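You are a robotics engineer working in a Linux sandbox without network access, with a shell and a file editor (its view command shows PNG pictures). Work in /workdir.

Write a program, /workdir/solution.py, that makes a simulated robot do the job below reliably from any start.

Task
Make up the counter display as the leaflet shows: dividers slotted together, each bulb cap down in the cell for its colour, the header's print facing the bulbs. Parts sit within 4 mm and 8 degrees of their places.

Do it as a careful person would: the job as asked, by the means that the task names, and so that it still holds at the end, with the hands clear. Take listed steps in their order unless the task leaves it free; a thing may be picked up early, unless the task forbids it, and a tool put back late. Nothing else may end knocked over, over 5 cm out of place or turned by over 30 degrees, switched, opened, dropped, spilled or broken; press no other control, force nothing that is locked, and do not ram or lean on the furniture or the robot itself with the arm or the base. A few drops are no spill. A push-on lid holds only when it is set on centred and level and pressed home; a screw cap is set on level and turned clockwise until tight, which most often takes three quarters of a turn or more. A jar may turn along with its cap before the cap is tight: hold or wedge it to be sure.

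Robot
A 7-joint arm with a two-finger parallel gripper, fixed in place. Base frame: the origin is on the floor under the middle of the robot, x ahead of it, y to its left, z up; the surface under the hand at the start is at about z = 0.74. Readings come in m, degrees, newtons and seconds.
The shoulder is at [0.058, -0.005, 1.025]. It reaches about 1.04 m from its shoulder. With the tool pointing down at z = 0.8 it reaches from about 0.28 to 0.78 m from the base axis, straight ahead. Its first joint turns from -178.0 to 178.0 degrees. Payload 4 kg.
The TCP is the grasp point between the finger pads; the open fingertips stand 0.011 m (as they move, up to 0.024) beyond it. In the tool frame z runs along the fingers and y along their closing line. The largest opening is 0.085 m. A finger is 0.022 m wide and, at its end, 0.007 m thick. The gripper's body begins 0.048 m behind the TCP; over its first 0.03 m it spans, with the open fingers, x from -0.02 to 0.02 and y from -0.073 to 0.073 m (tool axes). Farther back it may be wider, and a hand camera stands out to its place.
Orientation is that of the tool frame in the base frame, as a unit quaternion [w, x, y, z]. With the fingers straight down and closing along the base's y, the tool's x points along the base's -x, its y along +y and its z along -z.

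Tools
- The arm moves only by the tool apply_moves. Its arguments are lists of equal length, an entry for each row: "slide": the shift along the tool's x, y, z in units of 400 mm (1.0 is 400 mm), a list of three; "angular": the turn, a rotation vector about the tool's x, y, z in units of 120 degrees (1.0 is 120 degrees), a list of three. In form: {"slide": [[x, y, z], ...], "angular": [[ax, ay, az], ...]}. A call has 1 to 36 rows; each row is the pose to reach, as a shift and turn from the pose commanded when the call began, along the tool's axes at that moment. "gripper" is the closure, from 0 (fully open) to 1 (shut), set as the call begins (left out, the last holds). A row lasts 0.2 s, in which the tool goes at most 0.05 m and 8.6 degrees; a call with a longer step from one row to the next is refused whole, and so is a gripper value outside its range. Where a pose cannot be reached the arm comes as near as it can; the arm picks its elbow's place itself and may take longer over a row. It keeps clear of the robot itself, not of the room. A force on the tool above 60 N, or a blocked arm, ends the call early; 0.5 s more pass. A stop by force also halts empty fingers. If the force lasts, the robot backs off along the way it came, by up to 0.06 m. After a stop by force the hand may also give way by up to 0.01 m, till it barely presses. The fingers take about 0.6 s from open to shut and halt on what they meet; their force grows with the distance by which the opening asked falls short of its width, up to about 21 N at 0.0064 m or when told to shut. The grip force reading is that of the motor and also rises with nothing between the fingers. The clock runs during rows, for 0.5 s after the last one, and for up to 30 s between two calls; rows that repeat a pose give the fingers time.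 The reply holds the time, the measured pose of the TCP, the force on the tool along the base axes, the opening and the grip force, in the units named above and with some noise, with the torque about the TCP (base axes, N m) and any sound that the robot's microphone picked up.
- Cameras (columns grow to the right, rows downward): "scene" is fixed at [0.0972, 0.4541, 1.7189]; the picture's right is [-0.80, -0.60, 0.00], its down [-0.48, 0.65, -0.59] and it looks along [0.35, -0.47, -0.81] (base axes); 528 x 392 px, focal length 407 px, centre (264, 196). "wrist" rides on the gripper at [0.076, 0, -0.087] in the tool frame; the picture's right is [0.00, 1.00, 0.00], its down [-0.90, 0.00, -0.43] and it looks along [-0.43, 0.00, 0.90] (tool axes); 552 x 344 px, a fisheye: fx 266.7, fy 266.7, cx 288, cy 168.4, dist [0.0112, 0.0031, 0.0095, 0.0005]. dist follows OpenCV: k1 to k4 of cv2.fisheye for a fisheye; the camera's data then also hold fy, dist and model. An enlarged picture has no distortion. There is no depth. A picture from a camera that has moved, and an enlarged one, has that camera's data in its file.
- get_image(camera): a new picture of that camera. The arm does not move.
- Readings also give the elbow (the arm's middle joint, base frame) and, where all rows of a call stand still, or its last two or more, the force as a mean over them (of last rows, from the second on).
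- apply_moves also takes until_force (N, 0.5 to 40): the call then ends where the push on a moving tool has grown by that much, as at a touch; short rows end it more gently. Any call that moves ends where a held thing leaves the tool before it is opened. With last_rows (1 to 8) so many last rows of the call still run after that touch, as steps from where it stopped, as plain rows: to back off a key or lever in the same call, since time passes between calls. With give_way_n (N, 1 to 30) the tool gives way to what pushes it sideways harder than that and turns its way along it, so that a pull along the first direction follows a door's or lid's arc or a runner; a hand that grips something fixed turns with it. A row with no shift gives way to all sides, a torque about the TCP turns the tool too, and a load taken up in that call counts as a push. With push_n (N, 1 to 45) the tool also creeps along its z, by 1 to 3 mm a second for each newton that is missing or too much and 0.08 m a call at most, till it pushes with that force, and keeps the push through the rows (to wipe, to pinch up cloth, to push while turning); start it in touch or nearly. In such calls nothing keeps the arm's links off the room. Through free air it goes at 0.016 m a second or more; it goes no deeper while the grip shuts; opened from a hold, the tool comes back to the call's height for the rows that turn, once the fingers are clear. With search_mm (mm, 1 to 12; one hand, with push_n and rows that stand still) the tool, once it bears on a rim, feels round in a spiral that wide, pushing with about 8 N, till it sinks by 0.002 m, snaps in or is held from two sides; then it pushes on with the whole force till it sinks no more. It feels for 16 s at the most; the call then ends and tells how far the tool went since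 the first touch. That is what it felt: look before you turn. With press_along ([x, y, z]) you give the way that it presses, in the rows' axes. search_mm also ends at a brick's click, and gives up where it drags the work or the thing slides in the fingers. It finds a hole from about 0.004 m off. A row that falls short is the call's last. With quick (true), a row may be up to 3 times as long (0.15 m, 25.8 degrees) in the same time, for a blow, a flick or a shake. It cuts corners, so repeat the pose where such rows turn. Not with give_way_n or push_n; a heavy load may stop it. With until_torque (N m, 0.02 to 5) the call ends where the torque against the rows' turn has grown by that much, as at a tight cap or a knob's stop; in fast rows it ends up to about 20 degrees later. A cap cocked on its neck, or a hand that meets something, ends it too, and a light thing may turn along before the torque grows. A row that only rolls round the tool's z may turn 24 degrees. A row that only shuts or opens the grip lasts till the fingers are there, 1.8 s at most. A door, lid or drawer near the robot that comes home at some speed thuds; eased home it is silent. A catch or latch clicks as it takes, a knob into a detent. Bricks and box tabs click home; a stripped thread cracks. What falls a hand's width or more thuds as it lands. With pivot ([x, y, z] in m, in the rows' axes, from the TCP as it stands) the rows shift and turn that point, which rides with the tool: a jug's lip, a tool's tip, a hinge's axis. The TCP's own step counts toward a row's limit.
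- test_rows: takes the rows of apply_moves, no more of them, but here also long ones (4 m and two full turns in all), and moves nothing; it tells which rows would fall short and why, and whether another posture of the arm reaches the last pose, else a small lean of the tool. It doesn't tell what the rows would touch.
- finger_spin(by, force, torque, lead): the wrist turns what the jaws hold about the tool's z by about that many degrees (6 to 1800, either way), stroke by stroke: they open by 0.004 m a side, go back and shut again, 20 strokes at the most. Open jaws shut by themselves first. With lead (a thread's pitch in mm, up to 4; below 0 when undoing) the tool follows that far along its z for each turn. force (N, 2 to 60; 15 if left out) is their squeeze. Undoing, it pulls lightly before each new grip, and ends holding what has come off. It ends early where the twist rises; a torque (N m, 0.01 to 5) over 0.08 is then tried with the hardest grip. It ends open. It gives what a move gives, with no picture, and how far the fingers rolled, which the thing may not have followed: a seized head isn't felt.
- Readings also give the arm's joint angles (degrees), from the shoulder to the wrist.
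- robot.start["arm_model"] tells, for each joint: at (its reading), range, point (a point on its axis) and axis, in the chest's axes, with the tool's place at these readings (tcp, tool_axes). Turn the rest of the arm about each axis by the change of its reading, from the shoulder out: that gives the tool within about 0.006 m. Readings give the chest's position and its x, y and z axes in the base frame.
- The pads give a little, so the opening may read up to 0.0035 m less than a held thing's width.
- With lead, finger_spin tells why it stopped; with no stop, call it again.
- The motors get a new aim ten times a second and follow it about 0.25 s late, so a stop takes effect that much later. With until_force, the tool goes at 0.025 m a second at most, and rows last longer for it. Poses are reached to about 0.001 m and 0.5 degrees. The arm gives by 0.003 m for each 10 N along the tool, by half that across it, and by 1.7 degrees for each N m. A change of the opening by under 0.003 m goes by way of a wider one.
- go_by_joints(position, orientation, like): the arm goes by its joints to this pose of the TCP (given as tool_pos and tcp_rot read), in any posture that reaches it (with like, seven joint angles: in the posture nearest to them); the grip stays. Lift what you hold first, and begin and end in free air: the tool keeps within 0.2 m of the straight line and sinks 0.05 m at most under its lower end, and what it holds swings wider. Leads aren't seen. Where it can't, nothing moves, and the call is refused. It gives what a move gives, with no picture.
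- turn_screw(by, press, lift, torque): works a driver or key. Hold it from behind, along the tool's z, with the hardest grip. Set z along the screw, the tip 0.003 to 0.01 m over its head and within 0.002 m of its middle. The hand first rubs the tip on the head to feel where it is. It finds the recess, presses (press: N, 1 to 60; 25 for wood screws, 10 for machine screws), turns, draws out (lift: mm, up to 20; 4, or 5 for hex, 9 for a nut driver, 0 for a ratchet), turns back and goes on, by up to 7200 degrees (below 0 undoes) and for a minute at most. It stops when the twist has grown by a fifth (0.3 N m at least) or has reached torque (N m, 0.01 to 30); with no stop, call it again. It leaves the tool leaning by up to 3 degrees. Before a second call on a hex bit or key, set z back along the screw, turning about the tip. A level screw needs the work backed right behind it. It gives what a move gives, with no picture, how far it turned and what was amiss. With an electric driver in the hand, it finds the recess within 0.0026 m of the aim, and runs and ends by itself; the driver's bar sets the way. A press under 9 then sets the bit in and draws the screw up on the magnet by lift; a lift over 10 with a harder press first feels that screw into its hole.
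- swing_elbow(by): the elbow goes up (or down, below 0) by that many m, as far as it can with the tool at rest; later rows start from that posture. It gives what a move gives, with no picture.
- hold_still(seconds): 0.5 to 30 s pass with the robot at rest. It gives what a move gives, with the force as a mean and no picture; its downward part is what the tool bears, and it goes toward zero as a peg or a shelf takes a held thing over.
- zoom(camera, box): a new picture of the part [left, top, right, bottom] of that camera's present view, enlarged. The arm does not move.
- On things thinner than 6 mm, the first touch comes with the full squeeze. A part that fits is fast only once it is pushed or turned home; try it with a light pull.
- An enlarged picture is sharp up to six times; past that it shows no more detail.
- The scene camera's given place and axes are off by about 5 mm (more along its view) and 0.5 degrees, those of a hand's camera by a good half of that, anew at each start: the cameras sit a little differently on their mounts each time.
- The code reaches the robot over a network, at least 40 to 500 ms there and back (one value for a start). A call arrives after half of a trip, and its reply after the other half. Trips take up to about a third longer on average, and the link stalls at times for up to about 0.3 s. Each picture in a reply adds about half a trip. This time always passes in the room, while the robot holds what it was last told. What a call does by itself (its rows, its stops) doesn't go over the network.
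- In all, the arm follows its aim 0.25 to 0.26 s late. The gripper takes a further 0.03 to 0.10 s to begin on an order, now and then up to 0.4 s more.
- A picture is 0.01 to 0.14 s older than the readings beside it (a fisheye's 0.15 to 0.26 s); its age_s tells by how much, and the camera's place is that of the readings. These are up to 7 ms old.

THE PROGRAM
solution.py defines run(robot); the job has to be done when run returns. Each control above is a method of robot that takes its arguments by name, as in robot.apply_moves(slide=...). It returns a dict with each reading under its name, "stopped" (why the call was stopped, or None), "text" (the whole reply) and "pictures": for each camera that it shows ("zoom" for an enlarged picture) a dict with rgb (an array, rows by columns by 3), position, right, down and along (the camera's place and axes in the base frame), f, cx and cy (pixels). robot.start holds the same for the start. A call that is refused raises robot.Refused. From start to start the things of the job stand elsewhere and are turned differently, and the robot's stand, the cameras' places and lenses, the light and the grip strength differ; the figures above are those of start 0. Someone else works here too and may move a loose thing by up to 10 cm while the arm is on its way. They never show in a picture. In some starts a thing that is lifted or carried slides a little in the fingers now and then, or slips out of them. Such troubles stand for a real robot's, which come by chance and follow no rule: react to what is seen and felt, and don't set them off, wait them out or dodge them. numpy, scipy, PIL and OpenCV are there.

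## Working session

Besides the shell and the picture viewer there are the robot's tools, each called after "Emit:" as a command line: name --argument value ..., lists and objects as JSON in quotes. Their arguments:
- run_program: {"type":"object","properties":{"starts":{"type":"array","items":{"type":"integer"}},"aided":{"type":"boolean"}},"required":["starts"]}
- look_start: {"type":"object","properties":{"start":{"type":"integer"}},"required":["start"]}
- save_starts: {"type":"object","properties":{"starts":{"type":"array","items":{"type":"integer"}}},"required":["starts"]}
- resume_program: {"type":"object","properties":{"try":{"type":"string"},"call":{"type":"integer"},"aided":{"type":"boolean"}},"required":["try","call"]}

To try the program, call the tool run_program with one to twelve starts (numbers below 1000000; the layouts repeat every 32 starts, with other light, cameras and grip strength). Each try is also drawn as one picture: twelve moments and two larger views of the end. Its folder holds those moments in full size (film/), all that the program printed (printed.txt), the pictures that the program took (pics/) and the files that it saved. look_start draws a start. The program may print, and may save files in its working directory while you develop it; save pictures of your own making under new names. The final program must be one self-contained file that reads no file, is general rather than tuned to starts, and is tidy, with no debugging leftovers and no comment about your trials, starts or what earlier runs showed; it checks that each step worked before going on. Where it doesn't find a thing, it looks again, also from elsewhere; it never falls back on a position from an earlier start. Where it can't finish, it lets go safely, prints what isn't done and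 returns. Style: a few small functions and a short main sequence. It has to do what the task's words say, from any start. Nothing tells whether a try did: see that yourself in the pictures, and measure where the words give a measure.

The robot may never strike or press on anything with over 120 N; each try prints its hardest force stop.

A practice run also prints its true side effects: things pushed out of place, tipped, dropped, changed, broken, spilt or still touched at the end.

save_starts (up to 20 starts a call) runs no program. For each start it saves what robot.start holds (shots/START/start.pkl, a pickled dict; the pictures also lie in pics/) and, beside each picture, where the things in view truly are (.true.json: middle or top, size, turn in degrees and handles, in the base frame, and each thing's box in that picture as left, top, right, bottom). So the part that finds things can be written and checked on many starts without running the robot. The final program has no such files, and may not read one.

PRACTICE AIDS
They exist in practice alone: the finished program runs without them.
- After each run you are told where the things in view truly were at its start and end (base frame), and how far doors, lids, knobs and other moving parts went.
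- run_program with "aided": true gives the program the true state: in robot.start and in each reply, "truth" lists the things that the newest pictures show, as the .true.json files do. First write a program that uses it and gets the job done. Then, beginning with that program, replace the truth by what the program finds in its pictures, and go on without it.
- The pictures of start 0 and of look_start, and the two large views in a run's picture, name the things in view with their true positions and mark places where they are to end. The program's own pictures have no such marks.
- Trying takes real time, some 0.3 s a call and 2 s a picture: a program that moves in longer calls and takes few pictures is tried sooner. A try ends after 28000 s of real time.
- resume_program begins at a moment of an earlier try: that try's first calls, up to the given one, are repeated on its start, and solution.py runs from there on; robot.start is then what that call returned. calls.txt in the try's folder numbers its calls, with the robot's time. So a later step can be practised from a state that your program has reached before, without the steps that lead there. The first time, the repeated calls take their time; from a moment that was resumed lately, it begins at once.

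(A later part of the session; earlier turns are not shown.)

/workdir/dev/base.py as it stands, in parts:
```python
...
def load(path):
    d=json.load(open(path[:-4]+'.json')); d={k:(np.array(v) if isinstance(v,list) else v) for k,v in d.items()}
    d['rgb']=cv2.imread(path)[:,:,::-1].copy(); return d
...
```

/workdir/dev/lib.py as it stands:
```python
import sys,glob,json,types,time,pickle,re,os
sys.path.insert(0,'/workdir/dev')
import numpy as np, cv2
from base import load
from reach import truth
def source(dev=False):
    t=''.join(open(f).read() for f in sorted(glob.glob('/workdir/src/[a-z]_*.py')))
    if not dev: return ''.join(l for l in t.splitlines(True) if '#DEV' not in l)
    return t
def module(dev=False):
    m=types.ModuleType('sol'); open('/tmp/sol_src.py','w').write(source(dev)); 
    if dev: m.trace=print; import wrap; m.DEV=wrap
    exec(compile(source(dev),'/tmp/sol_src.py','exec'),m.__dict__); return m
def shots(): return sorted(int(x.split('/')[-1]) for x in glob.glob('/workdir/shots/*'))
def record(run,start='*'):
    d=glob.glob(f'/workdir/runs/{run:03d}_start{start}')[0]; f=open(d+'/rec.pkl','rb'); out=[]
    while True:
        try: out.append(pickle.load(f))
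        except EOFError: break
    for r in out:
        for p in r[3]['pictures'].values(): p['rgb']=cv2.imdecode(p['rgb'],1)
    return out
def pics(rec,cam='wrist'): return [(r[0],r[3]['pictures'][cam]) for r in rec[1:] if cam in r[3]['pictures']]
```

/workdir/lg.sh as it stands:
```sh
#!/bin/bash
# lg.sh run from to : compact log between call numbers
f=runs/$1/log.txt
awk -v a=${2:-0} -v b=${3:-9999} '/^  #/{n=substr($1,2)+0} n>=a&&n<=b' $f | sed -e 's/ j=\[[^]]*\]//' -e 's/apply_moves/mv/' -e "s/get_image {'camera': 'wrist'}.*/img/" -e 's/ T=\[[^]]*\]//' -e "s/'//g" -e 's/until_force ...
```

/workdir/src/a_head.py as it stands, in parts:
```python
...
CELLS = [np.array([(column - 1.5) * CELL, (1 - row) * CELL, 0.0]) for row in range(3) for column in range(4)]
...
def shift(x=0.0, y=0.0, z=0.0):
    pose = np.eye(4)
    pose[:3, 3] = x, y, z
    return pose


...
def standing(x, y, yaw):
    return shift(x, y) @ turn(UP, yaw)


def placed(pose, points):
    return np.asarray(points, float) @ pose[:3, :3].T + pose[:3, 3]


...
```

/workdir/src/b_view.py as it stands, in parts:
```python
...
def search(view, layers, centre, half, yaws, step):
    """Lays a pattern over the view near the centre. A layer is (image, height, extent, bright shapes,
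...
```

Emit:
run_program --starts '[120,129,131,132,133,134,135,136,138,139,140,141]' --aided true

```text
start 120: the program ran to its end; ended at 627 s after 331 calls; force stops 0; side effects: none; picture: runs/044_start120/film.png
truly, at the start (base frame, m): display tray middle [0.303, 0.515, 0.769], turned -45.0 degrees; long divider middle [0.045, 0.735, 0.761], turned -30.0 degrees; long divider middle [0.066, 0.772, 0.761], turned -30.0 degrees; short divider middle [-0.019, 0.626, 0.761], turned -30.0 degrees; short divider middle [0.003, 0.663, 0.761], turned -30.0 degrees; short divider middle [0.024, 0.699, 0.761], turned -30.0 degrees; header card middle [0.086, 0.806, 0.823], turned -30.0 degrees; yellow party bulb middle [0.715, 0.412, 0.776], turned 109.0 degrees; blue party bulb middle [0.381, 0.238, 0.776], turned -25.0 degrees; green party bulb middle [0.53, 0.572, 0.776], turned 18.0 degrees; red party bulb middle [0.625, 0.275, 0.78], turned -49.0 degrees; blue party bulb middle [0.619, 0.446, 0.776], turned -131.0 degrees; green party bulb middle [0.561, 0.493, 0.776], turned -38.0 degrees; red party bulb middle [0.447, 0.153, 0.776], turned -166.0 degrees; yellow party bulb middle [0.159, 0.441, 0.776], turned 141.0 degrees; green party bulb middle [0.677, 0.33, 0.776], turned 124.0 degrees
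truly, at the end (base frame, m): display tray middle [0.309, 0.51, 0.769], turned -43.0 degrees; long divider middle [0.328, 0.53, 0.775], turned -43.0 degrees; long divider middle [0.286, 0.484, 0.775], turned -43.0 degrees; short divider middle [0.352, 0.465, 0.775], turned -133.0 degrees; short divider middle [0.307, 0.506, 0.775], turned -133.0 degrees; short divider middle [0.261, 0.549, 0.775], turned -133.0 degrees; header card middle [0.374, 0.581, 0.819], turned -43.0 degrees; yellow party bulb middle [0.196, 0.524, 0.78], turned 141.0 degrees; blue party bulb middle [0.237, 0.57, 0.78], turned -7.0 degrees; green party bulb middle [0.28, 0.616, 0.78], turned 52.0 degrees; red party bulb middle [0.33, 0.486, 0.78], turned -17.0 degrees; blue party bulb middle [0.241, 0.483, 0.78], turned -99.0 degrees; green party bulb middle [0.278, 0.528, 0.78], turned -27.0 degrees; red party bulb middle [0.332, 0.398, 0.78], turned -105.0 degrees; yellow party bulb middle [0.371, 0.531, 0.78], turned 124.0 degrees; green party bulb middle [0.287, 0.44, 0.78], turned 156.0 degrees
calls 331 real s 594

start 129: the program ran to its end; ended at 766 s after 355 calls; force stops 0; side effects: none; picture: runs/044_start129/film.png
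truly, at the start (base frame, m): display tray middle [0.584, -0.193, 0.769], turned -137.0 degrees; long divider middle [0.819, -0.028, 0.761], turned -126.0 degrees; long divider middle [0.853, -0.052, 0.761], turned -126.0 degrees; short divider middle [0.716, 0.045, 0.761], turned -126.0 degrees; short divider middle [0.75, 0.021, 0.761], turned -126.0 degrees; short divider middle [0.784, -0.003, 0.761], turned -126.0 degrees; header card middle [0.885, -0.075, 0.823], turned -126.0 degrees; yellow party bulb middle [0.357, -0.594, 0.759], turned -121.0 degrees; blue party bulb middle [0.586, -0.584, 0.776], turned 75.0 degrees; green party bulb middle [0.228, -0.3, 0.776], turned 5.0 degrees; red party bulb middle [0.442, -0.388, 0.78], turned -135.0 degrees; blue party bulb middle [0.538, -0.439, 0.776], turned -121.0 degrees; green party bulb middle [0.126, -0.406, 0.776], turned -52.0 degrees; red party bulb middle [0.406, -0.487, 0.776], turned -164.0 degrees; yellow party bulb middle [0.359, -0.16, 0.776], turned -160.0 degrees; green party bulb middle [0.159, -0.504, 0.776], turned 48.0 degrees
truly, at the end (base frame, m): display tray middle [0.585, -0.192, 0.769], turned -137.0 degrees; long divider middle [0.604, -0.212, 0.775], turned -137.0 degrees; long divider middle [0.562, -0.167, 0.775], turned -137.0 degrees; short divider middle [0.538, -0.232, 0.775], turned 133.0 degrees; short divider middle [0.583, -0.19, 0.775], turned 133.0 degrees; short divider middle [0.628, -0.147, 0.775], turned -47.0 degrees; header card middle [0.651, -0.263, 0.819], turned -137.0 degrees; yellow party bulb middle [0.608, -0.081, 0.78], turned -136.0 degrees; blue party bulb middle [0.651, -0.126, 0.78], turned 104.0 degrees; green party bulb middle [0.693, -0.171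, 0.78], turned 49.0 degrees; red party bulb middle [0.561, -0.212, 0.78], turned -122.0 degrees; blue party bulb middle [0.564, -0.123, 0.78], turned -93.0 degrees; green party bulb middle [0.606, -0.168, 0.78], turned 6.0 degrees; red party bulb middle [0.473, -0.209, 0.78], turned -151.0 degrees; yellow party bulb middle [0.603, -0.256, 0.78], turned -162.0 degrees; green party bulb middle [0.518, -0.166, 0.78], turned 106.0 degrees
calls 355 real s 639

start 131: the program ran to its end; ended at 576 s after 310 calls; force stops 0; side effects: none; picture: runs/044_start131/film.png
truly, at the start (base frame, m): display tray middle [0.447, 0.044, 0.769], turned -7.0 degrees; long divider middle [0.508, 0.342, 0.761], turned -105.0 degrees; long divider middle [0.549, 0.331, 0.761], turned -105.0 degrees; short divider middle [0.387, 0.375, 0.761], turned -105.0 degrees; short divider middle [0.427, 0.364, 0.761], turned -105.0 degrees; short divider middle [0.468, 0.353, 0.761], turned -105.0 degrees; header card middle [0.587, 0.321, 0.823], turned -105.0 degrees; yellow party bulb middle [0.674, -0.347, 0.776], turned -21.0 degrees; blue party bulb middle [0.31, -0.255, 0.776], turned 46.0 degrees; green party bulb middle [0.523, -0.504, 0.776], turned -83.0 degrees; red party bulb middle [0.545, -0.168, 0.776], turned 2.0 degrees; blue party bulb middle [0.632, -0.196, 0.776], turned 166.0 degrees; green party bulb middle [0.419, -0.517, 0.776], turned -169.0 degrees; red party bulb middle [0.657, -0.443, 0.776], turned 70.0 degrees; yellow party bulb middle [0.354, -0.123, 0.776], turned 92.0 degrees; green party bulb middle [0.32, -0.35, 0.776], turned -72.0 degrees
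truly, at the end (base frame, m): display tray middle [0.447, 0.044, 0.769], turned -7.0 degrees; long divider middle [0.452, 0.071, 0.775], turned 173.0 degrees; long divider middle [0.444, 0.01, 0.775], turned 173.0 degrees; short divider middle [0.509, 0.033, 0.775], turned -98.0 degrees; short divider middle [0.448, 0.04, 0.775], turned -97.0 degrees; short divider middle [0.386, 0.048, 0.775], turned -97.0 degrees; header card middle [0.457, 0.136, 0.819], turned -7.0 degrees; yellow party bulb middle [0.348, -0.01, 0.78], turned 3.0 degrees; blue party bulb middle [0.409, -0.017, 0.78], turned 85.0 degrees; green party bulb middle [0.417, 0.044, 0.78], turned -29.0 degrees; red party bulb middle [0.478, 0.037, 0.78], turned 25.0 degrees; blue party bulb middle [0.355, 0.052, 0.78], turned -171.0 degrees; green party bulb middle [0.47, -0.025, 0.78], turned -116.0 degrees; red party bulb middle [0.532, -0.032, 0.78], turned 93.0 degrees; yellow party bulb middle [0.485, 0.099, 0.78], turned 131.0 degrees; green party bulb middle [0.361, 0.113, 0.78], turned -4.0 degrees
calls 310 real s 514

start 132: the program ran to its end; ended at 691 s after 310 calls; force stops 0; side effects: none; picture: runs/044_start132/film.png
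truly, at the start (base frame, m): display tray middle [0.335, 0.365, 0.769], turned -37.0 degrees; long divider middle [0.136, 0.588, 0.761], turned -58.0 degrees; long divider middle [0.171, 0.61, 0.761], turned -58.0 degrees; short divider middle [0.03, 0.52, 0.761], turned -58.0 degrees; short divider middle [0.065, 0.543, 0.761], turned -58.0 degrees; short divider middle [0.101, 0.565, 0.761], turned -58.0 degrees; header card middle [0.205, 0.632, 0.823], turned -58.0 degrees; yellow party bulb middle [0.443, 0.494, 0.776], turned 157.0 degrees; blue party bulb middle [0.352, 0.114, 0.776], turned -96.0 degrees; green party bulb middle [0.83, 0.253, 0.776], turned 73.0 degrees; red party bulb middle [0.677, 0.363, 0.776], turned -154.0 degrees; blue party bulb middle [0.573, 0.457, 0.776], turned 129.0 degrees; green party bulb middle [0.455, 0.081, 0.776], turned -55.0 degrees; red party bulb middle [0.662, -0.069, 0.776], turned -72.0 degrees; yellow party bulb middle [0.549, 0.197, 0.78], turned -46.0 degrees; green party bulb middle [0.551, -0.049, 0.776], turned -47.0 degrees
truly, at the end (base frame, m): display tray middle [0.334, 0.364, 0.769], turned -36.0 degrees; long divider middle [0.351, 0.386, 0.775], turned -36.0 degrees; long divider middle [0.314, 0.336, 0.775], turned -36.0 degrees; short divider middle [0.383, 0.324, 0.775], turned -127.0 degrees; short divider middle [0.332, 0.361, 0.775], turned -127.0 degrees; short divider middle [0.282, 0.397, 0.775], turned -127.0 degrees; header card middle [0.39, 0.44, 0.819], turned -36.0 degrees; yellow party bulb middle [0.394, 0.393, 0.78], turned 166.0 degrees; blue party bulb middle [0.444, 0.356, 0.78], turned -57.0 degrees; green party bulb middle [0.321, 0.292, 0.78], turned 127.0 degrees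; red party bulb middle [0.372, 0.256, 0.78], turned -160.0 degrees; blue party bulb middle [0.257, 0.416, 0.78], turned 153.0 degrees; green party bulb middle [0.293, 0.466, 0.78], turned -16.0 degrees; red party bulb middle [0.358, 0.343, 0.78], turned -3.0 degrees; yellow party bulb middle [0.221, 0.365, 0.78], turned -7.0 degrees; green party bulb middle [0.307, 0.379, 0.78], turned 22.0 degrees
calls 310 real s 559

start 133: the program ran to its end; ended at 687 s after 323 calls; force stops 0; side effects: none; picture: runs/044_start133/film.png
truly, at the start (base frame, m): display tray middle [0.461, 0.092, 0.769], turned -91.0 degrees; long divider middle [0.537, 0.397, 0.761], turned -87.0 degrees; long divider middle [0.579, 0.399, 0.761], turned -87.0 degrees; short divider middle [0.412, 0.39, 0.761], turned -87.0 degrees; short divider middle [0.454, 0.393, 0.761], turned -87.0 degrees; short divider middle [0.496, 0.395, 0.761], turned -87.0 degrees; header card middle [0.619, 0.401, 0.823], turned -87.0 degrees; yellow party bulb middle [0.745, -0.208, 0.776], turned 79.0 degrees; blue party bulb middle [0.324, -0.352, 0.776], turned 151.0 degrees; green party bulb middle [0.321, -0.251, 0.776], turned -60.0 degrees; red party bulb middle [0.642, 0.128, 0.776], turned 84.0 degrees; blue party bulb middle [0.475, -0.235, 0.78], turned -91.0 degrees; green party bulb middle [0.71, -0.313, 0.776], turned 20.0 degrees; red party bulb middle [0.371, -0.095, 0.776], turned 28.0 degrees; yellow party bulb middle [0.664, 0.0, 0.776], turned 142.0 degrees; green party bulb middle [0.627, -0.245, 0.776], turned 137.0 degrees
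truly, at the end (base frame, m): display tray middle [0.46, 0.093, 0.769], turned -92.0 degrees; long divider middle [0.488, 0.091, 0.775], turned -92.0 degrees; long divider middle [0.426, 0.093, 0.775], turned -92.0 degrees; short divider middle [0.455, 0.03, 0.775], turned 178.0 degrees; short divider middle [0.457, 0.093, 0.775], turned 178.0 degrees; short divider middle [0.458, 0.155, 0.775], turned 178.0 degrees; header card middle [0.555, 0.089, 0.819], turned -92.0 degrees; yellow party bulb middle [0.396, 0.188, 0.78], turned 123.0 degrees; blue party bulb middle [0.395, 0.126, 0.78], turned -136.0 degrees; green party bulb middle [0.521, 0.185, 0.78], turned 13.0 degrees; red party bulb middle [0.456, 0.061, 0.78], turned 82.0 degrees; blue party bulb middle [0.458, 0.187, 0.78], turned -47.0 degrees; green party bulb middle [0.394, 0.064, 0.78], turned 64.0 degrees; red party bulb middle [0.392, 0.002, 0.78], turned 57.0 degrees; yellow party bulb middle [0.518, 0.06, 0.78], turned 155.0 degrees; green party bulb middle [0.457, 0.124, 0.78], turned -180.0 degrees
calls 323 real s 596

start 134: the program ran to its end; ended at 717 s after 308 calls; force stops 0; side effects: none; picture: runs/044_start134/film.png
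truly, at the start (base frame, m): display tray middle [0.271, 0.482, 0.769], turned -47.0 degrees; long divider middle [0.081, 0.699, 0.761], turned -54.0 degrees; long divider middle [0.115, 0.724, 0.761], turned -54.0 degrees; short divider middle [-0.021, 0.625, 0.761], turned -54.0 degrees; short divider middle [0.013, 0.65, 0.761], turned -54.0 degrees; short divider middle [0.047, 0.674, 0.761], turned -54.0 degrees; header card middle [0.147, 0.747, 0.823], turned -54.0 degrees; yellow party bulb middle [0.227, 0.27, 0.776], turned -68.0 degrees; blue party bulb middle [0.466, 0.124, 0.776], turned 138.0 degrees; green party bulb middle [0.527, 0.049, 0.776], turned -175.0 degrees; red party bulb middle [0.547, 0.282, 0.78], turned 177.0 degrees; blue party bulb middle [0.481, 0.54, 0.776], turned -33.0 degrees; green party bulb middle [0.553, 0.46, 0.776], turned -106.0 degrees; red party bulb middle [0.415, 0.327, 0.78], turned -45.0 degrees; yellow party bulb middle [0.711, 0.389, 0.776], turned -151.0 degrees; green party bulb middle [0.359, 0.176, 0.776], turned -90.0 degrees
truly, at the end (base frame, m): display tray middle [0.274, 0.484, 0.769], turned -47.0 degrees; long divider middle [0.295, 0.502, 0.775], turned -47.0 degrees; long divider middle [0.249, 0.46, 0.775], turned -47.0 degrees; short divider middle [0.314, 0.436, 0.775], turned -139.0 degrees; short divider middle [0.272, 0.481, 0.775], turned -138.0 degrees; short divider middle [0.229, 0.526, 0.775], turned -138.0 degrees; header card middle [0.343, 0.551, 0.819], turned -47.0 degrees; yellow party bulb middle [0.335, 0.413, 0.78], turned -69.0 degrees; blue party bulb middle [0.208, 0.549, 0.78], turned -163.0 degrees; green party bulb middle [0.248, 0.417, 0.78], turned -101.0 degrees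; red party bulb middle [0.293, 0.458, 0.78], turned -139.0 degrees; blue party bulb middle [0.38, 0.456, 0.78], turned -19.0 degrees; green party bulb middle [0.253, 0.592, 0.78], turned -62.0 degrees; red party bulb middle [0.295, 0.547, 0.78], turned -16.0 degrees; yellow party bulb middle [0.163, 0.506, 0.78], turned -107.0 degrees; green party bulb middle [0.25, 0.504, 0.78], turned -46.0 degrees
calls 308 real s 589

start 135: the program ran to its end; ended at 682 s after 350 calls; force stops 0; side effects: none; picture: runs/044_start135/film.png
truly, at the start (base frame, m): display tray middle [0.425, -0.065, 0.769], turned -89.0 degrees; long divider middle [0.525, 0.227, 0.761], turned -80.0 degrees; long divider middle [0.567, 0.234, 0.761], turned -80.0 degrees; short divider middle [0.401, 0.205, 0.761], turned -80.0 degrees; short divider middle [0.443, 0.213, 0.761], turned -80.0 degrees; short divider middle [0.484, 0.22, 0.761], turned -80.0 degrees; header card middle [0.606, 0.241, 0.823], turned -80.0 degrees; yellow party bulb middle [0.548, -0.519, 0.776], turned -36.0 degrees; blue party bulb middle [0.55, -0.403, 0.776], turned 61.0 degrees; green party bulb middle [0.617, -0.22, 0.776], turned -157.0 degrees; red party bulb middle [0.573, 0.016, 0.776], turned -111.0 degrees; blue party bulb middle [0.275, -0.359, 0.776], turned -64.0 degrees; green party bulb middle [0.441, -0.44, 0.78], turned -90.0 degrees; red party bulb middle [0.264, -0.224, 0.776], turned 136.0 degrees; yellow party bulb middle [0.44, -0.316, 0.78], turned -90.0 degrees; green party bulb middle [0.248, -0.134, 0.776], turned 45.0 degrees
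truly, at the end (base frame, m): display tray middle [0.426, -0.064, 0.769], turned -88.0 degrees; long divider middle [0.453, -0.064, 0.775], turned -88.0 degrees; long divider middle [0.392, -0.066, 0.775], turned -88.0 degrees; short divider middle [0.425, -0.127, 0.775], turned -178.0 degrees; short divider middle [0.423, -0.065, 0.775], turned -179.0 degrees; short divider middle [0.421, -0.003, 0.775], turned -178.0 degrees; header card middle [0.522, -0.06, 0.819], turned -88.0 degrees; yellow party bulb middle [0.486, -0.093, 0.78], turned -4.0 degrees; blue party bulb middle [0.42, 0.029, 0.78], turned 93.0 degrees; green party bulb middle [0.422, -0.033, 0.78], turned -141.0 degrees; red party bulb middle [0.484, -0.031, 0.78], turned -109.0 degrees; blue party bulb middle [0.488, -0.155, 0.78], turned -32.0 degrees; green party bulb middle [0.362, -0.097, 0.78], turned -58.0 degrees; red party bulb middle [0.424, -0.095, 0.78], turned 168.0 degrees; yellow party bulb middle [0.426, -0.156, 0.78], turned -73.0 degrees; green party bulb middle [0.481, 0.031, 0.78], turned 93.0 degrees
calls 350 real s 601

start 136: the program ran to its end; ended at 598 s after 302 calls; force stops 0; side effects: none; picture: runs/044_start136/film.png
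truly, at the start (base frame, m): display tray middle [0.546, 0.126, 0.769], turned -85.0 degrees; long divider middle [0.51, 0.446, 0.761], turned -107.0 degrees; long divider middle [0.55, 0.434, 0.761], turned -107.0 degrees; short divider middle [0.389, 0.484, 0.761], turned -107.0 degrees; short divider middle [0.429, 0.471, 0.761], turned -107.0 degrees; short divider middle [0.469, 0.459, 0.761], turned -107.0 degrees; header card middle [0.587, 0.422, 0.823], turned -107.0 degrees; yellow party bulb middle [0.693, -0.361, 0.776], turned -152.0 degrees; blue party bulb middle [0.345, -0.284, 0.776], turned 8.0 degrees; green party bulb middle [0.775, -0.226, 0.776], turned 68.0 degrees; red party bulb middle [0.658, -0.063, 0.776], turned -10.0 degrees; blue party bulb middle [0.509, -0.413, 0.776], turned 179.0 degrees; green party bulb middle [0.374, -0.163, 0.776], turned 10.0 degrees; red party bulb middle [0.525, -0.112, 0.78], turned -90.0 degrees; yellow party bulb middle [0.378, -0.082, 0.776], turned -39.0 degrees; green party bulb middle [0.686, -0.156, 0.776], turned 32.0 degrees
truly, at the end (base frame, m): display tray middle [0.547, 0.125, 0.769], turned -85.0 degrees; long divider middle [0.575, 0.128, 0.775], turned -85.0 degrees; long divider middle [0.513, 0.122, 0.775], turned -85.0 degrees; short divider middle [0.55, 0.063, 0.775], turned -175.0 degrees; short divider middle [0.544, 0.125, 0.775], turned -175.0 degrees; short divider middle [0.538, 0.187, 0.775], turned -175.0 degrees; header card middle [0.643, 0.134, 0.819], turned -85.0 degrees; yellow party bulb middle [0.473, 0.212, 0.78], turned -101.0 degrees; blue party bulb middle [0.614, 0.038, 0.78], turned 29.0 degrees; green party bulb middle [0.484, 0.088, 0.78], turned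 103.0 degrees; red party bulb middle [0.546, 0.094, 0.78], turned 11.0 degrees; blue party bulb middle [0.478, 0.15, 0.78], turned -116.0 degrees; green party bulb middle [0.597, 0.224, 0.78], turned 45.0 degrees; red party bulb middle [0.49, 0.026, 0.78], turned -69.0 degrees; yellow party bulb middle [0.551, 0.033, 0.78], turned -18.0 degrees; green party bulb middle [0.541, 0.156, 0.78], turned 68.0 degrees
calls 302 real s 533

start 138: the program ran to its end; ended at 568 s after 308 calls; force stops 0; side effects: none; picture: runs/044_start138/film.png
truly, at the start (base frame, m): display tray middle [0.257, 0.378, 0.769], turned -135.0 degrees; long divider middle [0.184, 0.661, 0.761], turned -39.0 degrees; long divider middle [0.211, 0.694, 0.761], turned -39.0 degrees; short divider middle [0.104, 0.564, 0.761], turned -39.0 degrees; short divider middle [0.131, 0.597, 0.761], turned -39.0 degrees; short divider middle [0.157, 0.629, 0.761], turned -39.0 degrees; header card middle [0.236, 0.724, 0.823], turned -39.0 degrees; yellow party bulb middle [0.542, 0.048, 0.776], turned 82.0 degrees; blue party bulb middle [0.779, 0.214, 0.776], turned -52.0 degrees; green party bulb middle [0.432, 0.069, 0.776], turned -150.0 degrees; red party bulb middle [0.493, 0.415, 0.776], turned -72.0 degrees; blue party bulb middle [0.709, 0.0, 0.776], turned -18.0 degrees; green party bulb middle [0.595, -0.056, 0.776], turned 67.0 degrees; red party bulb middle [0.381, 0.264, 0.776], turned 49.0 degrees; yellow party bulb middle [0.581, 0.37, 0.776], turned 176.0 degrees; green party bulb middle [0.674, 0.311, 0.776], turned 141.0 degrees
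truly, at the end (base frame, m): display tray middle [0.256, 0.379, 0.769], turned -135.0 degrees; long divider middle [0.277, 0.36, 0.775], turned -135.0 degrees; long divider middle [0.232, 0.403, 0.775], turned -135.0 degrees; short divider middle [0.211, 0.338, 0.775], turned -44.0 degrees; short divider middle [0.254, 0.381, 0.775], turned -45.0 degrees; short divider middle [0.298, 0.426, 0.775], turned -45.0 degrees; header card middle [0.322, 0.311, 0.819], turned -135.0 degrees; yellow party bulb middle [0.275, 0.491, 0.78], turned 141.0 degrees; blue party bulb middle [0.319, 0.447, 0.78], turned -7.0 degrees; green party bulb middle [0.363, 0.403, 0.78], turned -135.0 degrees; red party bulb middle [0.144, 0.36, 0.78], turned -43.0 degrees; blue party bulb middle [0.231, 0.447, 0.78], turned 43.0 degrees; green party bulb middle [0.188, 0.404, 0.78], turned 127.0 degrees; red party bulb middle [0.32, 0.36, 0.78], turned 64.0 degrees; yellow party bulb middle [0.276, 0.316, 0.78], turned -169.0 degrees; green party bulb middle [0.275, 0.403, 0.78], turned 171.0 degrees
calls 308 real s 514

start 139: the program ran to its end; ended at 586 s after 311 calls; force stops 0; side effects: none; picture: runs/044_start139/film.png
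truly, at the start (base frame, m): display tray middle [0.497, -0.012, 0.769], turned -91.0 degrees; long divider middle [0.475, 0.305, 0.761], turned -91.0 degrees; long divider middle [0.517, 0.304, 0.761], turned -91.0 degrees; short divider middle [0.349, 0.307, 0.761], turned -91.0 degrees; short divider middle [0.391, 0.307, 0.761], turned -91.0 degrees; short divider middle [0.433, 0.306, 0.761], turned -91.0 degrees; header card middle [0.557, 0.304, 0.823], turned -91.0 degrees; yellow party bulb middle [0.678, -0.091, 0.776], turned 7.0 degrees; blue party bulb middle [0.658, -0.478, 0.776], turned -133.0 degrees; green party bulb middle [0.336, -0.322, 0.776], turned 159.0 degrees; red party bulb middle [0.688, -0.188, 0.776], turned 160.0 degrees; blue party bulb middle [0.259, -0.043, 0.776], turned -128.0 degrees; green party bulb middle [0.331, -0.14, 0.776], turned -59.0 degrees; red party bulb middle [0.681, 0.076, 0.776], turned 25.0 degrees; yellow party bulb middle [0.387, -0.484, 0.776], turned -114.0 degrees; green party bulb middle [0.544, -0.503, 0.776], turned 74.0 degrees
truly, at the end (base frame, m): display tray middle [0.498, -0.011, 0.769], turned -92.0 degrees; long divider middle [0.526, -0.011, 0.775], turned -92.0 degrees; long divider middle [0.464, -0.01, 0.775], turned -92.0 degrees; short divider middle [0.493, -0.073, 0.775], turned 179.0 degrees; short divider middle [0.494, -0.011, 0.775], turned 179.0 degrees; short divider middle [0.496, 0.051, 0.775], turned 178.0 degrees; header card middle [0.594, -0.015, 0.819], turned -92.0 degrees; yellow party bulb middle [0.556, -0.044, 0.78], turned 21.0 degrees; blue party bulb middle [0.433, 0.022, 0.78], turned -104.0 degrees; green party bulb middle [0.495, 0.02, 0.78], turned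 -143.0 degrees; red party bulb middle [0.43, -0.102, 0.78], turned 173.0 degrees; blue party bulb middle [0.554, -0.106, 0.78], turned -129.0 degrees; green party bulb middle [0.559, 0.08, 0.78], turned -30.0 degrees; red party bulb middle [0.493, -0.042, 0.78], turned 23.0 degrees; yellow party bulb middle [0.435, 0.083, 0.78], turned -41.0 degrees; green party bulb middle [0.432, -0.04, 0.78], turned 147.0 degrees
calls 311 real s 515

start 140: the program ran to its end; ended at 619 s after 310 calls; force stops 0; side effects: none; picture: runs/044_start140/film.png
truly, at the start (base frame, m): display tray middle [0.381, 0.393, 0.769], turned -29.0 degrees; long divider middle [0.198, 0.669, 0.761], turned -66.0 degrees; long divider middle [0.236, 0.686, 0.761], turned -66.0 degrees; short divider middle [0.082, 0.618, 0.761], turned -66.0 degrees; short divider middle [0.121, 0.635, 0.761], turned -66.0 degrees; short divider middle [0.159, 0.652, 0.761], turned -66.0 degrees; header card middle [0.273, 0.702, 0.823], turned -66.0 degrees; yellow party bulb middle [0.617, 0.468, 0.776], turned 119.0 degrees; blue party bulb middle [0.715, 0.005, 0.776], turned 146.0 degrees; green party bulb middle [0.732, 0.169, 0.78], turned -45.0 degrees; red party bulb middle [0.6, 0.301, 0.78], turned -45.0 degrees; blue party bulb middle [0.818, 0.257, 0.776], turned 42.0 degrees; green party bulb middle [0.616, 0.0, 0.776], turned 102.0 degrees; red party bulb middle [0.497, 0.562, 0.776], turned -3.0 degrees; yellow party bulb middle [0.6, 0.213, 0.78], turned -45.0 degrees; green party bulb middle [0.505, 0.104, 0.776], turned 7.0 degrees
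truly, at the end (base frame, m): display tray middle [0.382, 0.391, 0.769], turned -28.0 degrees; long divider middle [0.394, 0.416, 0.775], turned -28.0 degrees; long divider middle [0.366, 0.36, 0.775], turned -28.0 degrees; short divider middle [0.435, 0.359, 0.775], turned -117.0 degrees; short divider middle [0.38, 0.388, 0.775], turned -117.0 degrees; short divider middle [0.325, 0.417, 0.775], turned -116.0 degrees; header card middle [0.426, 0.477, 0.819], turned -28.0 degrees; yellow party bulb middle [0.437, 0.429, 0.78], turned 136.0 degrees; blue party bulb middle [0.323, 0.348, 0.78], turned -166.0 degrees; green party bulb middle [0.352, 0.402, 0.78], turned 17.0 degrees; red party bulb middle [0.408, 0.373, 0.78], turned -28.0 degrees; blue party bulb middle [0.492, 0.399, 0.78], turned 59.0 degrees; green party bulb middle [0.378, 0.319, 0.78], turned 134.0 degrees; red party bulb middle [0.382, 0.458, 0.78], turned -1.0 degrees; yellow party bulb middle [0.463, 0.344, 0.78], turned -28.0 degrees; green party bulb middle [0.327, 0.486, 0.78], turned 54.0 degrees
calls 310 real s 529

start 141: the program ran to its end; ended at 600 s after 306 calls; force stops 0; side effects: none; picture: runs/044_start141/film.png
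truly, at the start (base frame, m): display tray middle [0.441, 0.016, 0.769], turned -97.0 degrees; long divider middle [0.451, 0.335, 0.761], turned -114.0 degrees; long divider middle [0.489, 0.318, 0.761], turned -114.0 degrees; short divider middle [0.336, 0.386, 0.761], turned -114.0 degrees; short divider middle [0.374, 0.369, 0.761], turned -114.0 degrees; short divider middle [0.413, 0.352, 0.761], turned -114.0 degrees; header card middle [0.526, 0.302, 0.823], turned -114.0 degrees; yellow party bulb middle [0.505, -0.509, 0.776], turned -61.0 degrees; blue party bulb middle [0.537, -0.336, 0.78], turned -90.0 degrees; green party bulb middle [0.687, -0.386, 0.776], turned 56.0 degrees; red party bulb middle [0.627, -0.282, 0.776], turned 13.0 degrees; blue party bulb middle [0.31, -0.256, 0.776], turned -149.0 degrees; green party bulb middle [0.628, -0.475, 0.776], turned 148.0 degrees; red party bulb middle [0.611, -0.076, 0.776], turned 69.0 degrees; yellow party bulb middle [0.638, -0.153, 0.776], turned -36.0 degrees; green party bulb middle [0.321, -0.356, 0.776], turned 55.0 degrees
truly, at the end (base frame, m): display tray middle [0.444, 0.017, 0.769], turned -97.0 degrees; long divider middle [0.472, 0.015, 0.775], turned -97.0 degrees; long divider middle [0.41, 0.022, 0.775], turned -97.0 degrees; short divider middle [0.433, -0.043, 0.775], turned 173.0 degrees; short divider middle [0.441, 0.018, 0.775], turned 173.0 degrees; short divider middle [0.448, 0.08, 0.775], turned 173.0 degrees; header card middle [0.54, 0.006, 0.819], turned -97.0 degrees; yellow party bulb middle [0.39, 0.118, 0.78], turned -8.0 degrees; blue party bulb middle [0.384, 0.057, 0.78], turned -52.0 degrees; green party bulb middle [0.445, 0.049, 0.78], turned 94.0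 degrees; red party bulb middle [0.368, -0.067, 0.78], turned 37.0 degrees; blue party bulb middle [0.491, -0.082, 0.78], turned -141.0 degrees; green party bulb middle [0.376, -0.005, 0.78], turned -174.0 degrees; red party bulb middle [0.506, 0.041, 0.78], turned 78.0 degrees; yellow party bulb middle [0.429, -0.075, 0.78], turned -27.0 degrees; green party bulb middle [0.513, 0.103, 0.78], turned 109.0 degrees
calls 306 real s 549
```

```bash
cd /workdir; cp -r src /tmp/src_044; python dev/ev.py 44 | sed -e 's/#[0-9]* short 1[012]; //g' -e 's/#[0-9]* pressed 0 -\?[0-4]; //g' | cut -c1-900; ls runs/044_start141 runs/044_start141/film | head -30; cat runs/044_start141/printed.txt | head
```

```text
044_start120 (19 puts): #106 short 5; #191 pressed 0 6; #192 pressed 1 0; #206 tray moved 0.0052 0.0008; #206 slid bulb [ 0.   1.9 -1.2] tilt 12; #210 pressed 0 12; #211 pressed 1 -1; #291 lying bulb at [0.5   0.066 0.762] cap toward 126; #331 header print 0.7341679
044_start129 (18 puts): #38 slid divider [-0.5 -0.5  2.9] tilt 3; #52 SLIP p=[0.7359, -0.0519, 0.9687]; #52 card slipped; #58 strip 0.86 [0.761 0.004 0.757] top toward 145 slope -0.3; #61 edge grip off [ 0.0004 -0.0018  0.0028]; #68 strip 0.85 [0.758 0.001 0.757] top toward 146 slope -0.3; #71 edge grip off [ 0.0004 -0.0006 -0.0002]; #75 slid divider [ -2.1  -0.  -10.2] tilt 86; #80 strip 0.88 [ 0.54  -0.203  0.791] top toward -137 slope 1.0; #127 slid divider [ 0.3 -0.4  3.7] tilt 2; #129 short 3; #203 short 9; #216 slid bulb [ 1.3  0.1 -3.7] tilt 1; #259 free spot (np.float64(0.04919963562295537), array([ 0.0473, -0.528 ,  0.74  ])) 0.055; #261 free spot (np.float64(0.08345134732924384), array([ 0.051 , -0.4947,  0.74  ])) 0.083999984; #271 lying bulb at [ 0.051 -0.494  0.762] cap toward 106; #307 slid bulb [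 0.  -1.2 -4. ] tilt 0; #335 slid header [-4.4  1.1  6.2] tilt 0; #351 short 7
044_start131 (18 puts): #122 short 9; #295 header sidestep -1.0; #310 header print 0.6267164
044_start132 (18 puts): #0 untangle [127.8, -45.6, 77.2, 89.2, 44.9, 99.7, 133.7]; #310 header print 0.7178585
044_start133 (18 puts): #52 SLIP p=[0.4963, 0.409, 0.8172]; #52 card slipped; #69 slid divider [0.1 0.1 3.2] tilt 2; #73 short 4; #101 slid divider [-0.1 -0.2  3.5] tilt 4; #105 short 24; #106 pressed 0 23; #107 pressed 1 4; #172 pressed 0 9; #173 pressed 1 -1; #232 short 9; #319 short 5; #323 header print 0.68801415
044_start134 (18 puts): #211 pressed 0 7; #212 pressed 1 0; #224 slid bulb [-0.3 -1.2 -3.4] tilt 1; #253 slid bulb [-0.7 -0.7 -3.5] tilt 0; #295 header sidestep -1.0; #308 header print 0.7246427
044_start135 (20 puts): #101 slid bulb [ 0.3 -0.3 -4.7] tilt 1; #176 slid bulb [ 0.7 -1.1 -3.6] tilt 1; #283 free spot (np.float64(0.06696273961878418), array([ 0.2698, -0.43  ,  0.74  ])) 0.06696899; #293 lying bulb at [ 0.269 -0.43   0.762] cap toward 108; #300 short 14; #301 pressed 0 13; #302 pressed 1 1; #350 header print 0.7104085
044_start136 (18 puts): #289 header sidestep -1.0; #302 header print 0.7250163
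044_start138 (18 puts): #27 short 16; #28 pressed 0 11; #29 pressed 1 -1; #308 header print 0.38678163
044_start139 (18 puts): #311 header print 0.7131237
044_start140 (18 puts): #0 untangle [131.1, -46.9, 82.3, 88.9, 46.7, 96.3, 134.4]; #168 short 13; #255 slid bulb [-0.1  1.8 -6.1] tilt 1; #297 header sidestep -1.0; #310 header print 0.71309406
044_start141 (18 puts): #38 slid divider [ 2.2 -0.6  4.9] tilt 3; #69 slid divider [ 0.1 -0.3  3.7] tilt 3; #71 short 3; #135 pressed 0 11; #136 pressed 1 -1; #148 slid bulb [ 0.6  0.  -3.1] tilt 2; #267 slid bulb [ 2.4  0.3 -7.7] tilt 1; #292 header sidestep -1.0; #306 header print 0.718713
runs/044_start141:
calls.txt
film
film.png
log.txt
pics
printed.txt
rec.pkl
solution.py

runs/044_start141/film:
00_0s.png
01_33s.png
02_57s.png
03_82s.png
04_109s.png
05_140s.png
06_191s.png
07_240s.png
08_315s.png
09_398s.png
10_494s.png
11_600s.png
calls 306 real s 549
```

```bash
cd /workdir && ./lg.sh 044_start135 268 284 170 | grep -v "globe" | cut -c1-160; echo; ./lg.sh 044_start120 184 212 170 | grep -v "globe\|img$" | cut -c1-150
```

```text
  #268 img
   seated miss [-1.1  0.5  0.2]
  #269 mv {rows: 14} t=528.7 p=[0.5638, -0.3405, 0.9194] F=[0.9, -0.3, -0.3] w=0.05 g=0.1  
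  #270 img
   cap 76 0.7883 True 0.0 0.0 1.0
   cap 50 0.7883 True 0.0 0.61 0.91
GRIP (225, 0, 315) 0.4554927301339006
  #271 mv {gripper: 0.247, rows: 9} t=533.0 p=[0.5935, -0.3219, 0.8638] F=[0.4, 0.5, -0.4] w=0.0638 g=0.1  heard: thud
  #272 img
   low look miss None z 0.79
  #273 mv {rows: 8} t=535.7 p=[0.5689, -0.3447, 0.9195] F=[0.2, 0.4, 0.2] w=0.0638 g=0.1  
  #274 img
  #275 mv {rows: 8} t=539.4 p=[0.6277, -0.3858, 0.8918] F=[-0.2, -0.5, -0.1] w=0.0638 g=0.1  
  #276 img
GRIP (15, 0, 225) 3.104864341637118
  #277 mv {gripper: 0.247, rows: 16} t=544.6 p=[0.6517, -0.3627, 0.8475] F=[-0.5, -0.1, 0.5] w=0.0638 g=0.1  
  #278 img
   low look miss [-0.1  0.5  0.1] z 0.7625
  #279 mv {uf: 4.0, rows: 12} t=548.0 p=[0.6521, -0.3611, 0.7878] F=[-0.1, -0.4, 0.0] w=0.0638 g=0.1  
  #280 mv {gripper: 1.0, rows: 1} t=549.6 p=[0.6524, -0.3614, 0.7883] F=[-0.7, -0.1, 2.1] w=0.0436 g=23.6  
  #281 mv {rows: 6} t=551.4 p=[0.6524, -0.3616, 0.8181] F=[0.6, -1.1, -1.1] w=0.0436 g=23.7  
  #282 mv {rows: 12} t=554.6 p=[0.4721, -0.2501, 1.0461] F=[-0.2, -0.3, -0.4] w=0.0436 g=23.8  
  #283 img
NOTE free spot ((0.06696273961878418), array([ 0.2698, -0.43  ,  0.74  ])) 0.06696899
  #284 mv {rows: 12} t=558.0 p=[0.2687, -0.4298, 0.8851] F=[0.9, -0.3, 0.6] w=0.0436 g=23.6  

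  #184 mv {rows: 6} t=341.4 p=[0.5616, 0.4918, 0.8341] F=[0.7, 0.1, -0.6] w=0.0449 g=28.8  
  #185 mv {rows: 14} t=344.9 p=[0.2785, 0.5329, 0.8918] F=[0.0, -0.7, -0.1] w=0.0449 g=28.4  
   tray fit [-0.     -0.     -0.0473] [15. 12. 20. 19. 55.] [17. 12. 20. 19. 65.]
   held [ 0.     -0.      0.0003] tray [-0. -0.]
   TRUE held bulb moved in hand mm (tool axes) [ 0.   0.9 -0.3] left after look [ 0.   0.9 -0. ] tilt 0
  #187 mv {uf: 4.0, rows: 13} t=348.4 p=[0.2764, 0.5335, 0.8297] F=[-0.1, -0.2, -0.3] w=0.0449 g=28.2  
  #188 mv {rows: 2} t=349.4 p=[0.2765, 0.5335, 0.8301] F=[0.1, 0.1, -0.7] w=0.0449 g=28.8  
  #189 mv {rows: 2} t=350.4 p=[0.2773, 0.533, 0.83] F=[-1.1, -0.3, -0.3] w=0.0449 g=29.1  
  #190 mv {uf: 5.0, rows: 9} t=352.3 p=[0.2782, 0.5331, 0.8182] F=[-0.1, -1.1, 0.8] w=0.0449 g=28.6 stopped in row 6: force; the commanded pose now li
   short of seat 0.010355223449610707
  #191 mv {push_n: 7, press_along: [(-0.001404403063679276), (-0.007074030246680798), (0.9999739925358578)], rows: 6} t=354.1 p=[0.2783, 0.5328, 0.813
NOTE pressed 0 6
  #192 mv {push_n: 7, press_along: [(-0.0014084154825673573), (-0.004245252349443085), (0.9999899970491294)], search_mm: 4, rows: 6} t=371.6 p=[0.2777
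NOTE pressed 1 0
  #193 mv {gripper: 0.412, rows: 1} t=373.1 p=[0.2782, 0.5323, 0.8087] F=[1.1, 0.5, 2.6] w=0.0497 g=0.5  
  #194 mv {rows: 5} t=374.6 p=[0.272, 0.532, 0.8527] F=[0.1, 0.4, 0.4] w=0.0497 g=0.0  
   seated miss [-4.4 -0.4  0.2]
  #196 mv {rows: 6} t=376.7 p=[0.2714, 0.5143, 0.968] F=[0.9, 0.1, 0.6] w=0.0497 g=0.1  
  #198 mv {rows: 5} t=379.8 p=[0.2773, 0.4989, 0.9176] F=[0.2, -0.6, 1.1] w=0.0497 g=0.1  
   cap 76 0.7829 False 0.14 1.0 0.0
   cap 50 0.7829 False 0.0 1.0 0.0
GRIP (270, 0, 315) 1.4956888837810547
  #200 mv {gripper: 0.247, rows: 8} t=383.9 p=[0.2746, 0.5316, 0.8676] F=[-0.1, -0.1, -0.1] w=0.0641 g=0.0  
   low look miss [ 0.3 -0.2  0.1] z 0.794
   TRUE bulb err mm [ 2.8 -0.2  1. ] tilt 8 yaw -26.0
  #202 mv {uf: 4.0, rows: 12} t=387.1 p=[0.2725, 0.5323, 0.8082] F=[0.1, 0.7, -0.5] w=0.0641 g=0.1  
  #203 mv {gripper: 1.0, rows: 1} t=388.6 p=[0.2722, 0.5333, 0.8104] F=[-0.3, 1.5, 3.9] w=0.0444 g=28.9  
  #204 mv {rows: 6} t=390.4 p=[0.2735, 0.5333, 0.8382] F=[0.4, -0.8, 0.7] w=0.0444 g=29.0  
  #205 mv {rows: 5} t=392.0 p=[0.274, 0.535, 0.8954] F=[0.8, 0.3, 0.1] w=0.0444 g=28.4  
   tray fit [0.0052 0.0008 1.9765] [14. 10. 20. 20. 54.] [16. 10. 20. 20. 61.]
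   held [-0.      0.     -0.0006] tray [0.0052 0.0008]
   TRUE held bulb moved in hand mm (tool axes) [ 0.   1.9 -1.2] left after look [ 0.   1.9 -1.8] tilt 12
  #207 mv {uf: 4.0, rows: 13} t=395.5 p=[0.2803, 0.5308, 0.8329] F=[0.0, 0.1, -0.6] w=0.0444 g=29.0  
  #208 mv {rows: 2} t=396.5 p=[0.279, 0.5316, 0.8329] F=[0.4, 0.2, 0.0] w=0.0444 g=28.3  
  #209 mv {uf: 5.0, rows: 9} t=398.2 p=[0.279, 0.5313, 0.8233] F=[-1.0, 0.2, -0.1] w=0.0444 g=28.7 stopped in row 6: force; the commanded pose now lie
   short of seat 0.012243628208444601
  #210 mv {push_n: 7, press_along: [(0.005655751146949536), (0.00010399542420133504), (0.9999840007039693)], rows: 6} t=400.0 p=[0.2787, 0.5313, 0.822
NOTE pressed 0 12
  #211 mv {push_n: 7, press_along: [(0.004215827151086806), (0.0014919388305079495), (0.9999900004099833)], search_mm: 4, rows: 6} t=407.9 p=[0.2761, 
NOTE pressed 1 -1
  #212 mv {gripper: 0.412, rows: 1} t=408.9 p=[0.2761, 0.5286, 0.81] F=[-0.2, 0.7, 0.5] w=0.0507 g=0.1  
```

```bash
cd /workdir/dev && cat > t_end.py <<'E'
from lib import *
m=module()
for r in map(int,sys.argv[1:]):
  for d in sorted(glob.glob(f'/workdir/runs/{r:03d}*/rec.pkl')):
    f=open(d,'rb'); T=None
    while True:
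        try: x=pickle.load(f)
        except EOFError: break
        if x[3].get('truth') and x[3]['pictures']: T=x[3]['truth']
    if not T: continue
    t=[t for t in T if 'tray' in t['name']]
    if not t: print(d,'no tray'); continue
    I=np.linalg.inv(m.standing(*t[0]['centre'][:2],t[0]['yaw'])@m.shift(0,-0.0039)); out=[]; nb=0; worst=[0,0]
    for t in T:
        p=m.placed(I,t['centre'])
        if 'bulb' in t['name']:
            e=min(np.linalg.norm(p[:2]-c[:2]) for c in m.CELLS); nb+=1
            if e<0.03:
                worst=np.maximum(worst,[e*1000,t['tilt']])
                if e>0.0025 or t['tilt']>4 or abs(p[2]-.78)>.0015: out.append((t['name'][:5],round(e*1000,1),t['tilt'],round(p[2],3)))
        elif t['tilt']>3: out.append((t['name'],t['tilt']))
    print(d.split('/')[-2],nb,np.round(worst,1),out)
E
python t_end.py 33 38 42 44 | sed 's/np.float64//g'
```

```text
033_start32 9 [2.6 7. ] [('red p', (2.6), 7, (0.781))]
033_start33 9 [1.7 0. ] []
033_start34 9 [1.1 0. ] []
033_start35 9 [ 5.2 11. ] [('short divider', 4), ('blue ', (5.2), 11, (0.78))]
033_start36 9 [1.6 0. ] [('short divider', 4)]
033_start37 9 [3.7 8. ] [('green', (3.7), 8, (0.781))]
033_start38 9 [ 4.1 13. ] [('green', (4.1), 13, (0.78))]
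033_start39 9 [1.3 0. ] []
033_start40 9 [1.7 0. ] []
033_start41 9 [0 0] []
038_start43 9 [1.3 0. ] []
038_start45 9 [1.6 0. ] [('short divider', 4)]
038_start46 9 [ 5. 13.] [('green', (5.0), 13, (0.78))]
038_start47 9 [1.3 0. ] [('short divider', 4)]
038_start48 9 [1.9 0. ] []
038_start49 9 [2.1 0. ] [('short divider', 4)]
038_start50 9 [1.3 0. ] []
038_start65 9 [0 0] [('short divider', 128), ('short divider', 4)]
038_start72 9 [ 6.3 16. ] [('green', (6.3), 16, (0.78)), ('yello', (3.7), 9, (0.781))]
038_start76 9 [3.7 9. ] [('short divider', 5), ('blue ', (3.7), 9, (0.781))]
042_start110 9 [1.1 0. ] [('header card', 90)]
042_start112 9 [2.1 0. ] [('short divider', 4)]
042_start114 9 [3.4 8. ] [('green', (3.4), 8, (0.781))]
042_start115 9 [1.7 0. ] []
042_start120 9 [0 0] [('short divider', 5)]
042_start122 9 [3.7 7. ] [('header card', 142), ('blue ', (3.2), 7, (0.781)), ('yello', (3.7), 7, (0.781))]
042_start123 9 [1.3 0. ] []
042_start126 9 [1.8 0. ] []
042_start97 9 [1.8 0. ] []
042_start98 9 [1. 0.] []
044_start120 9 [ 5.7 14. ] [('green', (5.7), 14, (0.78))]
044_start129 9 [2.2 0. ] []
044_start131 9 [1.3 0. ] []
044_start132 9 [1.5 0. ] []
044_start133 9 [1.6 0. ] [('short divider', 4)]
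044_start134 9 [1.2 0. ] []
044_start135 9 [1.3 0. ] [('short divider', 4)]
044_start136 9 [1.3 0. ] []
044_start138 9 [1. 0.] []
044_start139 9 [1.3 0. ] [('short divider', 6)]
044_start140 9 [1.3 0. ] []
044_start141 9 [2. 0.] [('short divider', 6)]
```

```bash
cd /workdir/dev && cat > t_tilthist.py <<'E'
from lib import *
m=module()
for r in map(int,sys.argv[1:]):
  for d in sorted(glob.glob(f'/workdir/runs/{r:03d}*/rec.pkl')):
    f=open(d,'rb'); last={}; out=[]; L=open(d.replace('rec.pkl','log.txt')).read()
    rel=[int(x) for x in re.findall(r"#(\d+) get_image[^\n]*\n   globe[^\n]*\n   seated miss",L)]
    while True:
        try: x=pickle.load(f)
        except EOFError: break
        T=x[3].get('truth') if x[3]['pictures'] else None
        t=[t for t in T or [] if 'tray' in t['name']]
        if not t: continue
        I=np.linalg.inv(m.standing(*t[0]['centre'][:2],t[0]['yaw'])@m.shift(0,-0.0039))
        for t in T:
            if 'bulb' not in t['name']: continue
            p=m.placed(I,t['centre']); e=[np.linalg.norm(p[:2]-c[:2]) for c in m.CELLS]; i=int(np.argmin(e))
            if e[i]<0.02 and p[2]<0.79:
                if abs(t['tilt']-last.get(i,0))>1:
                    k=sum(n<=x[0] for n in rel)
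                    s=L[L.index(f'  #{x[0]} get'):][:600]; sm=re.search(r'seated miss (.*)',s)
                    pre=L[L.index(f'  #{x[0]-6} '):L.index(f'  #{x[0]} ')]
                    out.append(f"#{x[0]} cell {i} {'new' if i not in last else 'old'} tilt {t['tilt']} off {((p-m.CELLS[i])[:2]*1000).round(1)} miss {sm[1] if x[0] in rel else '-'} {re.findall(r'short of seat (.....)',pre)} {re.findall(r'pressed (.*)',pre)}")
                last[i]=t['tilt']
    for o in out: print(d.split('/')[-2],o)
E
python t_tilthist.py 27 33 38 42 44
```

```text
027_start22 #261 cell 10 new tilt 6 off [2.7 2.4] miss [-1.   0.5  0.1] ['0.010'] []
027_start28 #253 cell 10 new tilt 7 off [-0.6 -2.3] miss [-1.7 -0.3  0. ] ['0.009'] []
027_start30 #132 cell 1 new tilt 8 off [-1.9 -1.8] miss [-0.6  1.4 -0.6] ['0.008'] []
027_start30 #286 cell 10 old tilt 2 off [0.3 0.5] miss [ 0.7 -0.3  0.1] ['0.000'] []
033_start32 #276 cell 11 new tilt 17 off [-3.9  5.4] miss [5.6 6.8 5.1] ['0.004'] []
033_start32 #336 cell 11 old tilt 7 off [ 2.2 -1.4] miss [-1.4 -2.3 -0.3] ['0.009'] []
033_start35 #173 cell 4 new tilt 10 off [2.5 2.9] miss [-1.7  0.   0.7] ['0.010'] []
033_start35 #188 cell 4 old tilt 7 off [2.6 1.9] miss [ 0.1 -2.4  0.7] ['0.000'] []
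033_start35 #233 cell 4 old tilt 9 off [2.6 1.9] miss [-0.2  0.6 -0.1] ['0.010'] []
033_start37 #258 cell 10 new tilt 8 off [-2.9  1.4] miss [-0.6  0.4  0.1] ['0.009'] []
033_start38 #251 cell 5 new tilt 8 off [ 2.9 -1.3] miss [-0.1 -5.9  0. ] ['0.001'] []
033_start38 #269 cell 5 old tilt 12 off [ 5.1 -1. ] miss [-0.3 -0.1 -0.2] ['0.012'] []
038_start46 #187 cell 4 old tilt 3 off [0.2 0.8] miss [ 1.1 -0.3  0.6] ['0.000'] []
038_start46 #216 cell 4 old tilt 0 off [-1.9  0.1] miss [ 0.2 -0.6  0.1] ['0.010'] []
038_start46 #278 cell 10 new tilt 11 off [-3.1  3.9] miss [-1.3  0.6 -0.6] ['0.012'] []
038_start46 #332 cell 10 old tilt 13 off [-3.8  3.2] miss - ['0.002'] []
038_start47 #107 cell 0 new tilt 7 off [-2.   1.3] miss [ 2.4  0.8 -0.6] ['0.010'] []
038_start47 #122 cell 0 old tilt 4 off [-1.   1.2] miss [-0.3  0.6  0.3] ['0.011'] []
038_start47 #138 cell 0 old tilt 0 off [1.  1.1] miss [ 0.1 -0.1 -0.1] ['0.010'] []
038_start72 #110 cell 0 new tilt 11 off [-3.   3.5] miss [ 0.6 -0.8  0.1] ['0.009'] []
038_start72 #126 cell 0 old tilt 16 off [-3.9  3.8] miss [-0.5  3.3 -1.2] ['0.008'] []
038_start72 #172 cell 1 new tilt 12 off [-4.   0.8] miss - [] []
038_start72 #172 cell 2 new tilt 7 off [-1.8  1.5] miss - [] []
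038_start72 #249 cell 7 new tilt 9 off [-2.9  4.8] miss [ 0.5  0.  -0.2] ['0.010'] []
038_start76 #293 cell 9 new tilt 9 off [-3.1 -2.1] miss [-0.8  1.7  0.1] ['0.010'] []
042_start114 #191 cell 5 new tilt 7 off [-2.3  2.4] miss [-0.6  2.   0.3] ['0.011'] ['0 6', '1 2']
042_start122 #371 cell 3 old tilt 7 off [-1.   3.1] miss - [] []
042_start122 #371 cell 7 old tilt 7 off [ 2.3 -3. ] miss - [] []
042_start123 #211 cell 7 new tilt 2 off [ 0.3 -0.3] miss [-1.  0. -0.] ['0.009'] ['0 5', '1 -1']
044_start120 #195 cell 5 new tilt 8 off [-3.2 -2. ] miss [-4.4 -0.4  0.2] ['0.010'] ['0 6', '1 0']
044_start120 #214 cell 5 old tilt 12 off [-3.9 -2.7] miss [-1.8  0.3 -0.2] ['0.012'] ['0 12', '1 -1']
```

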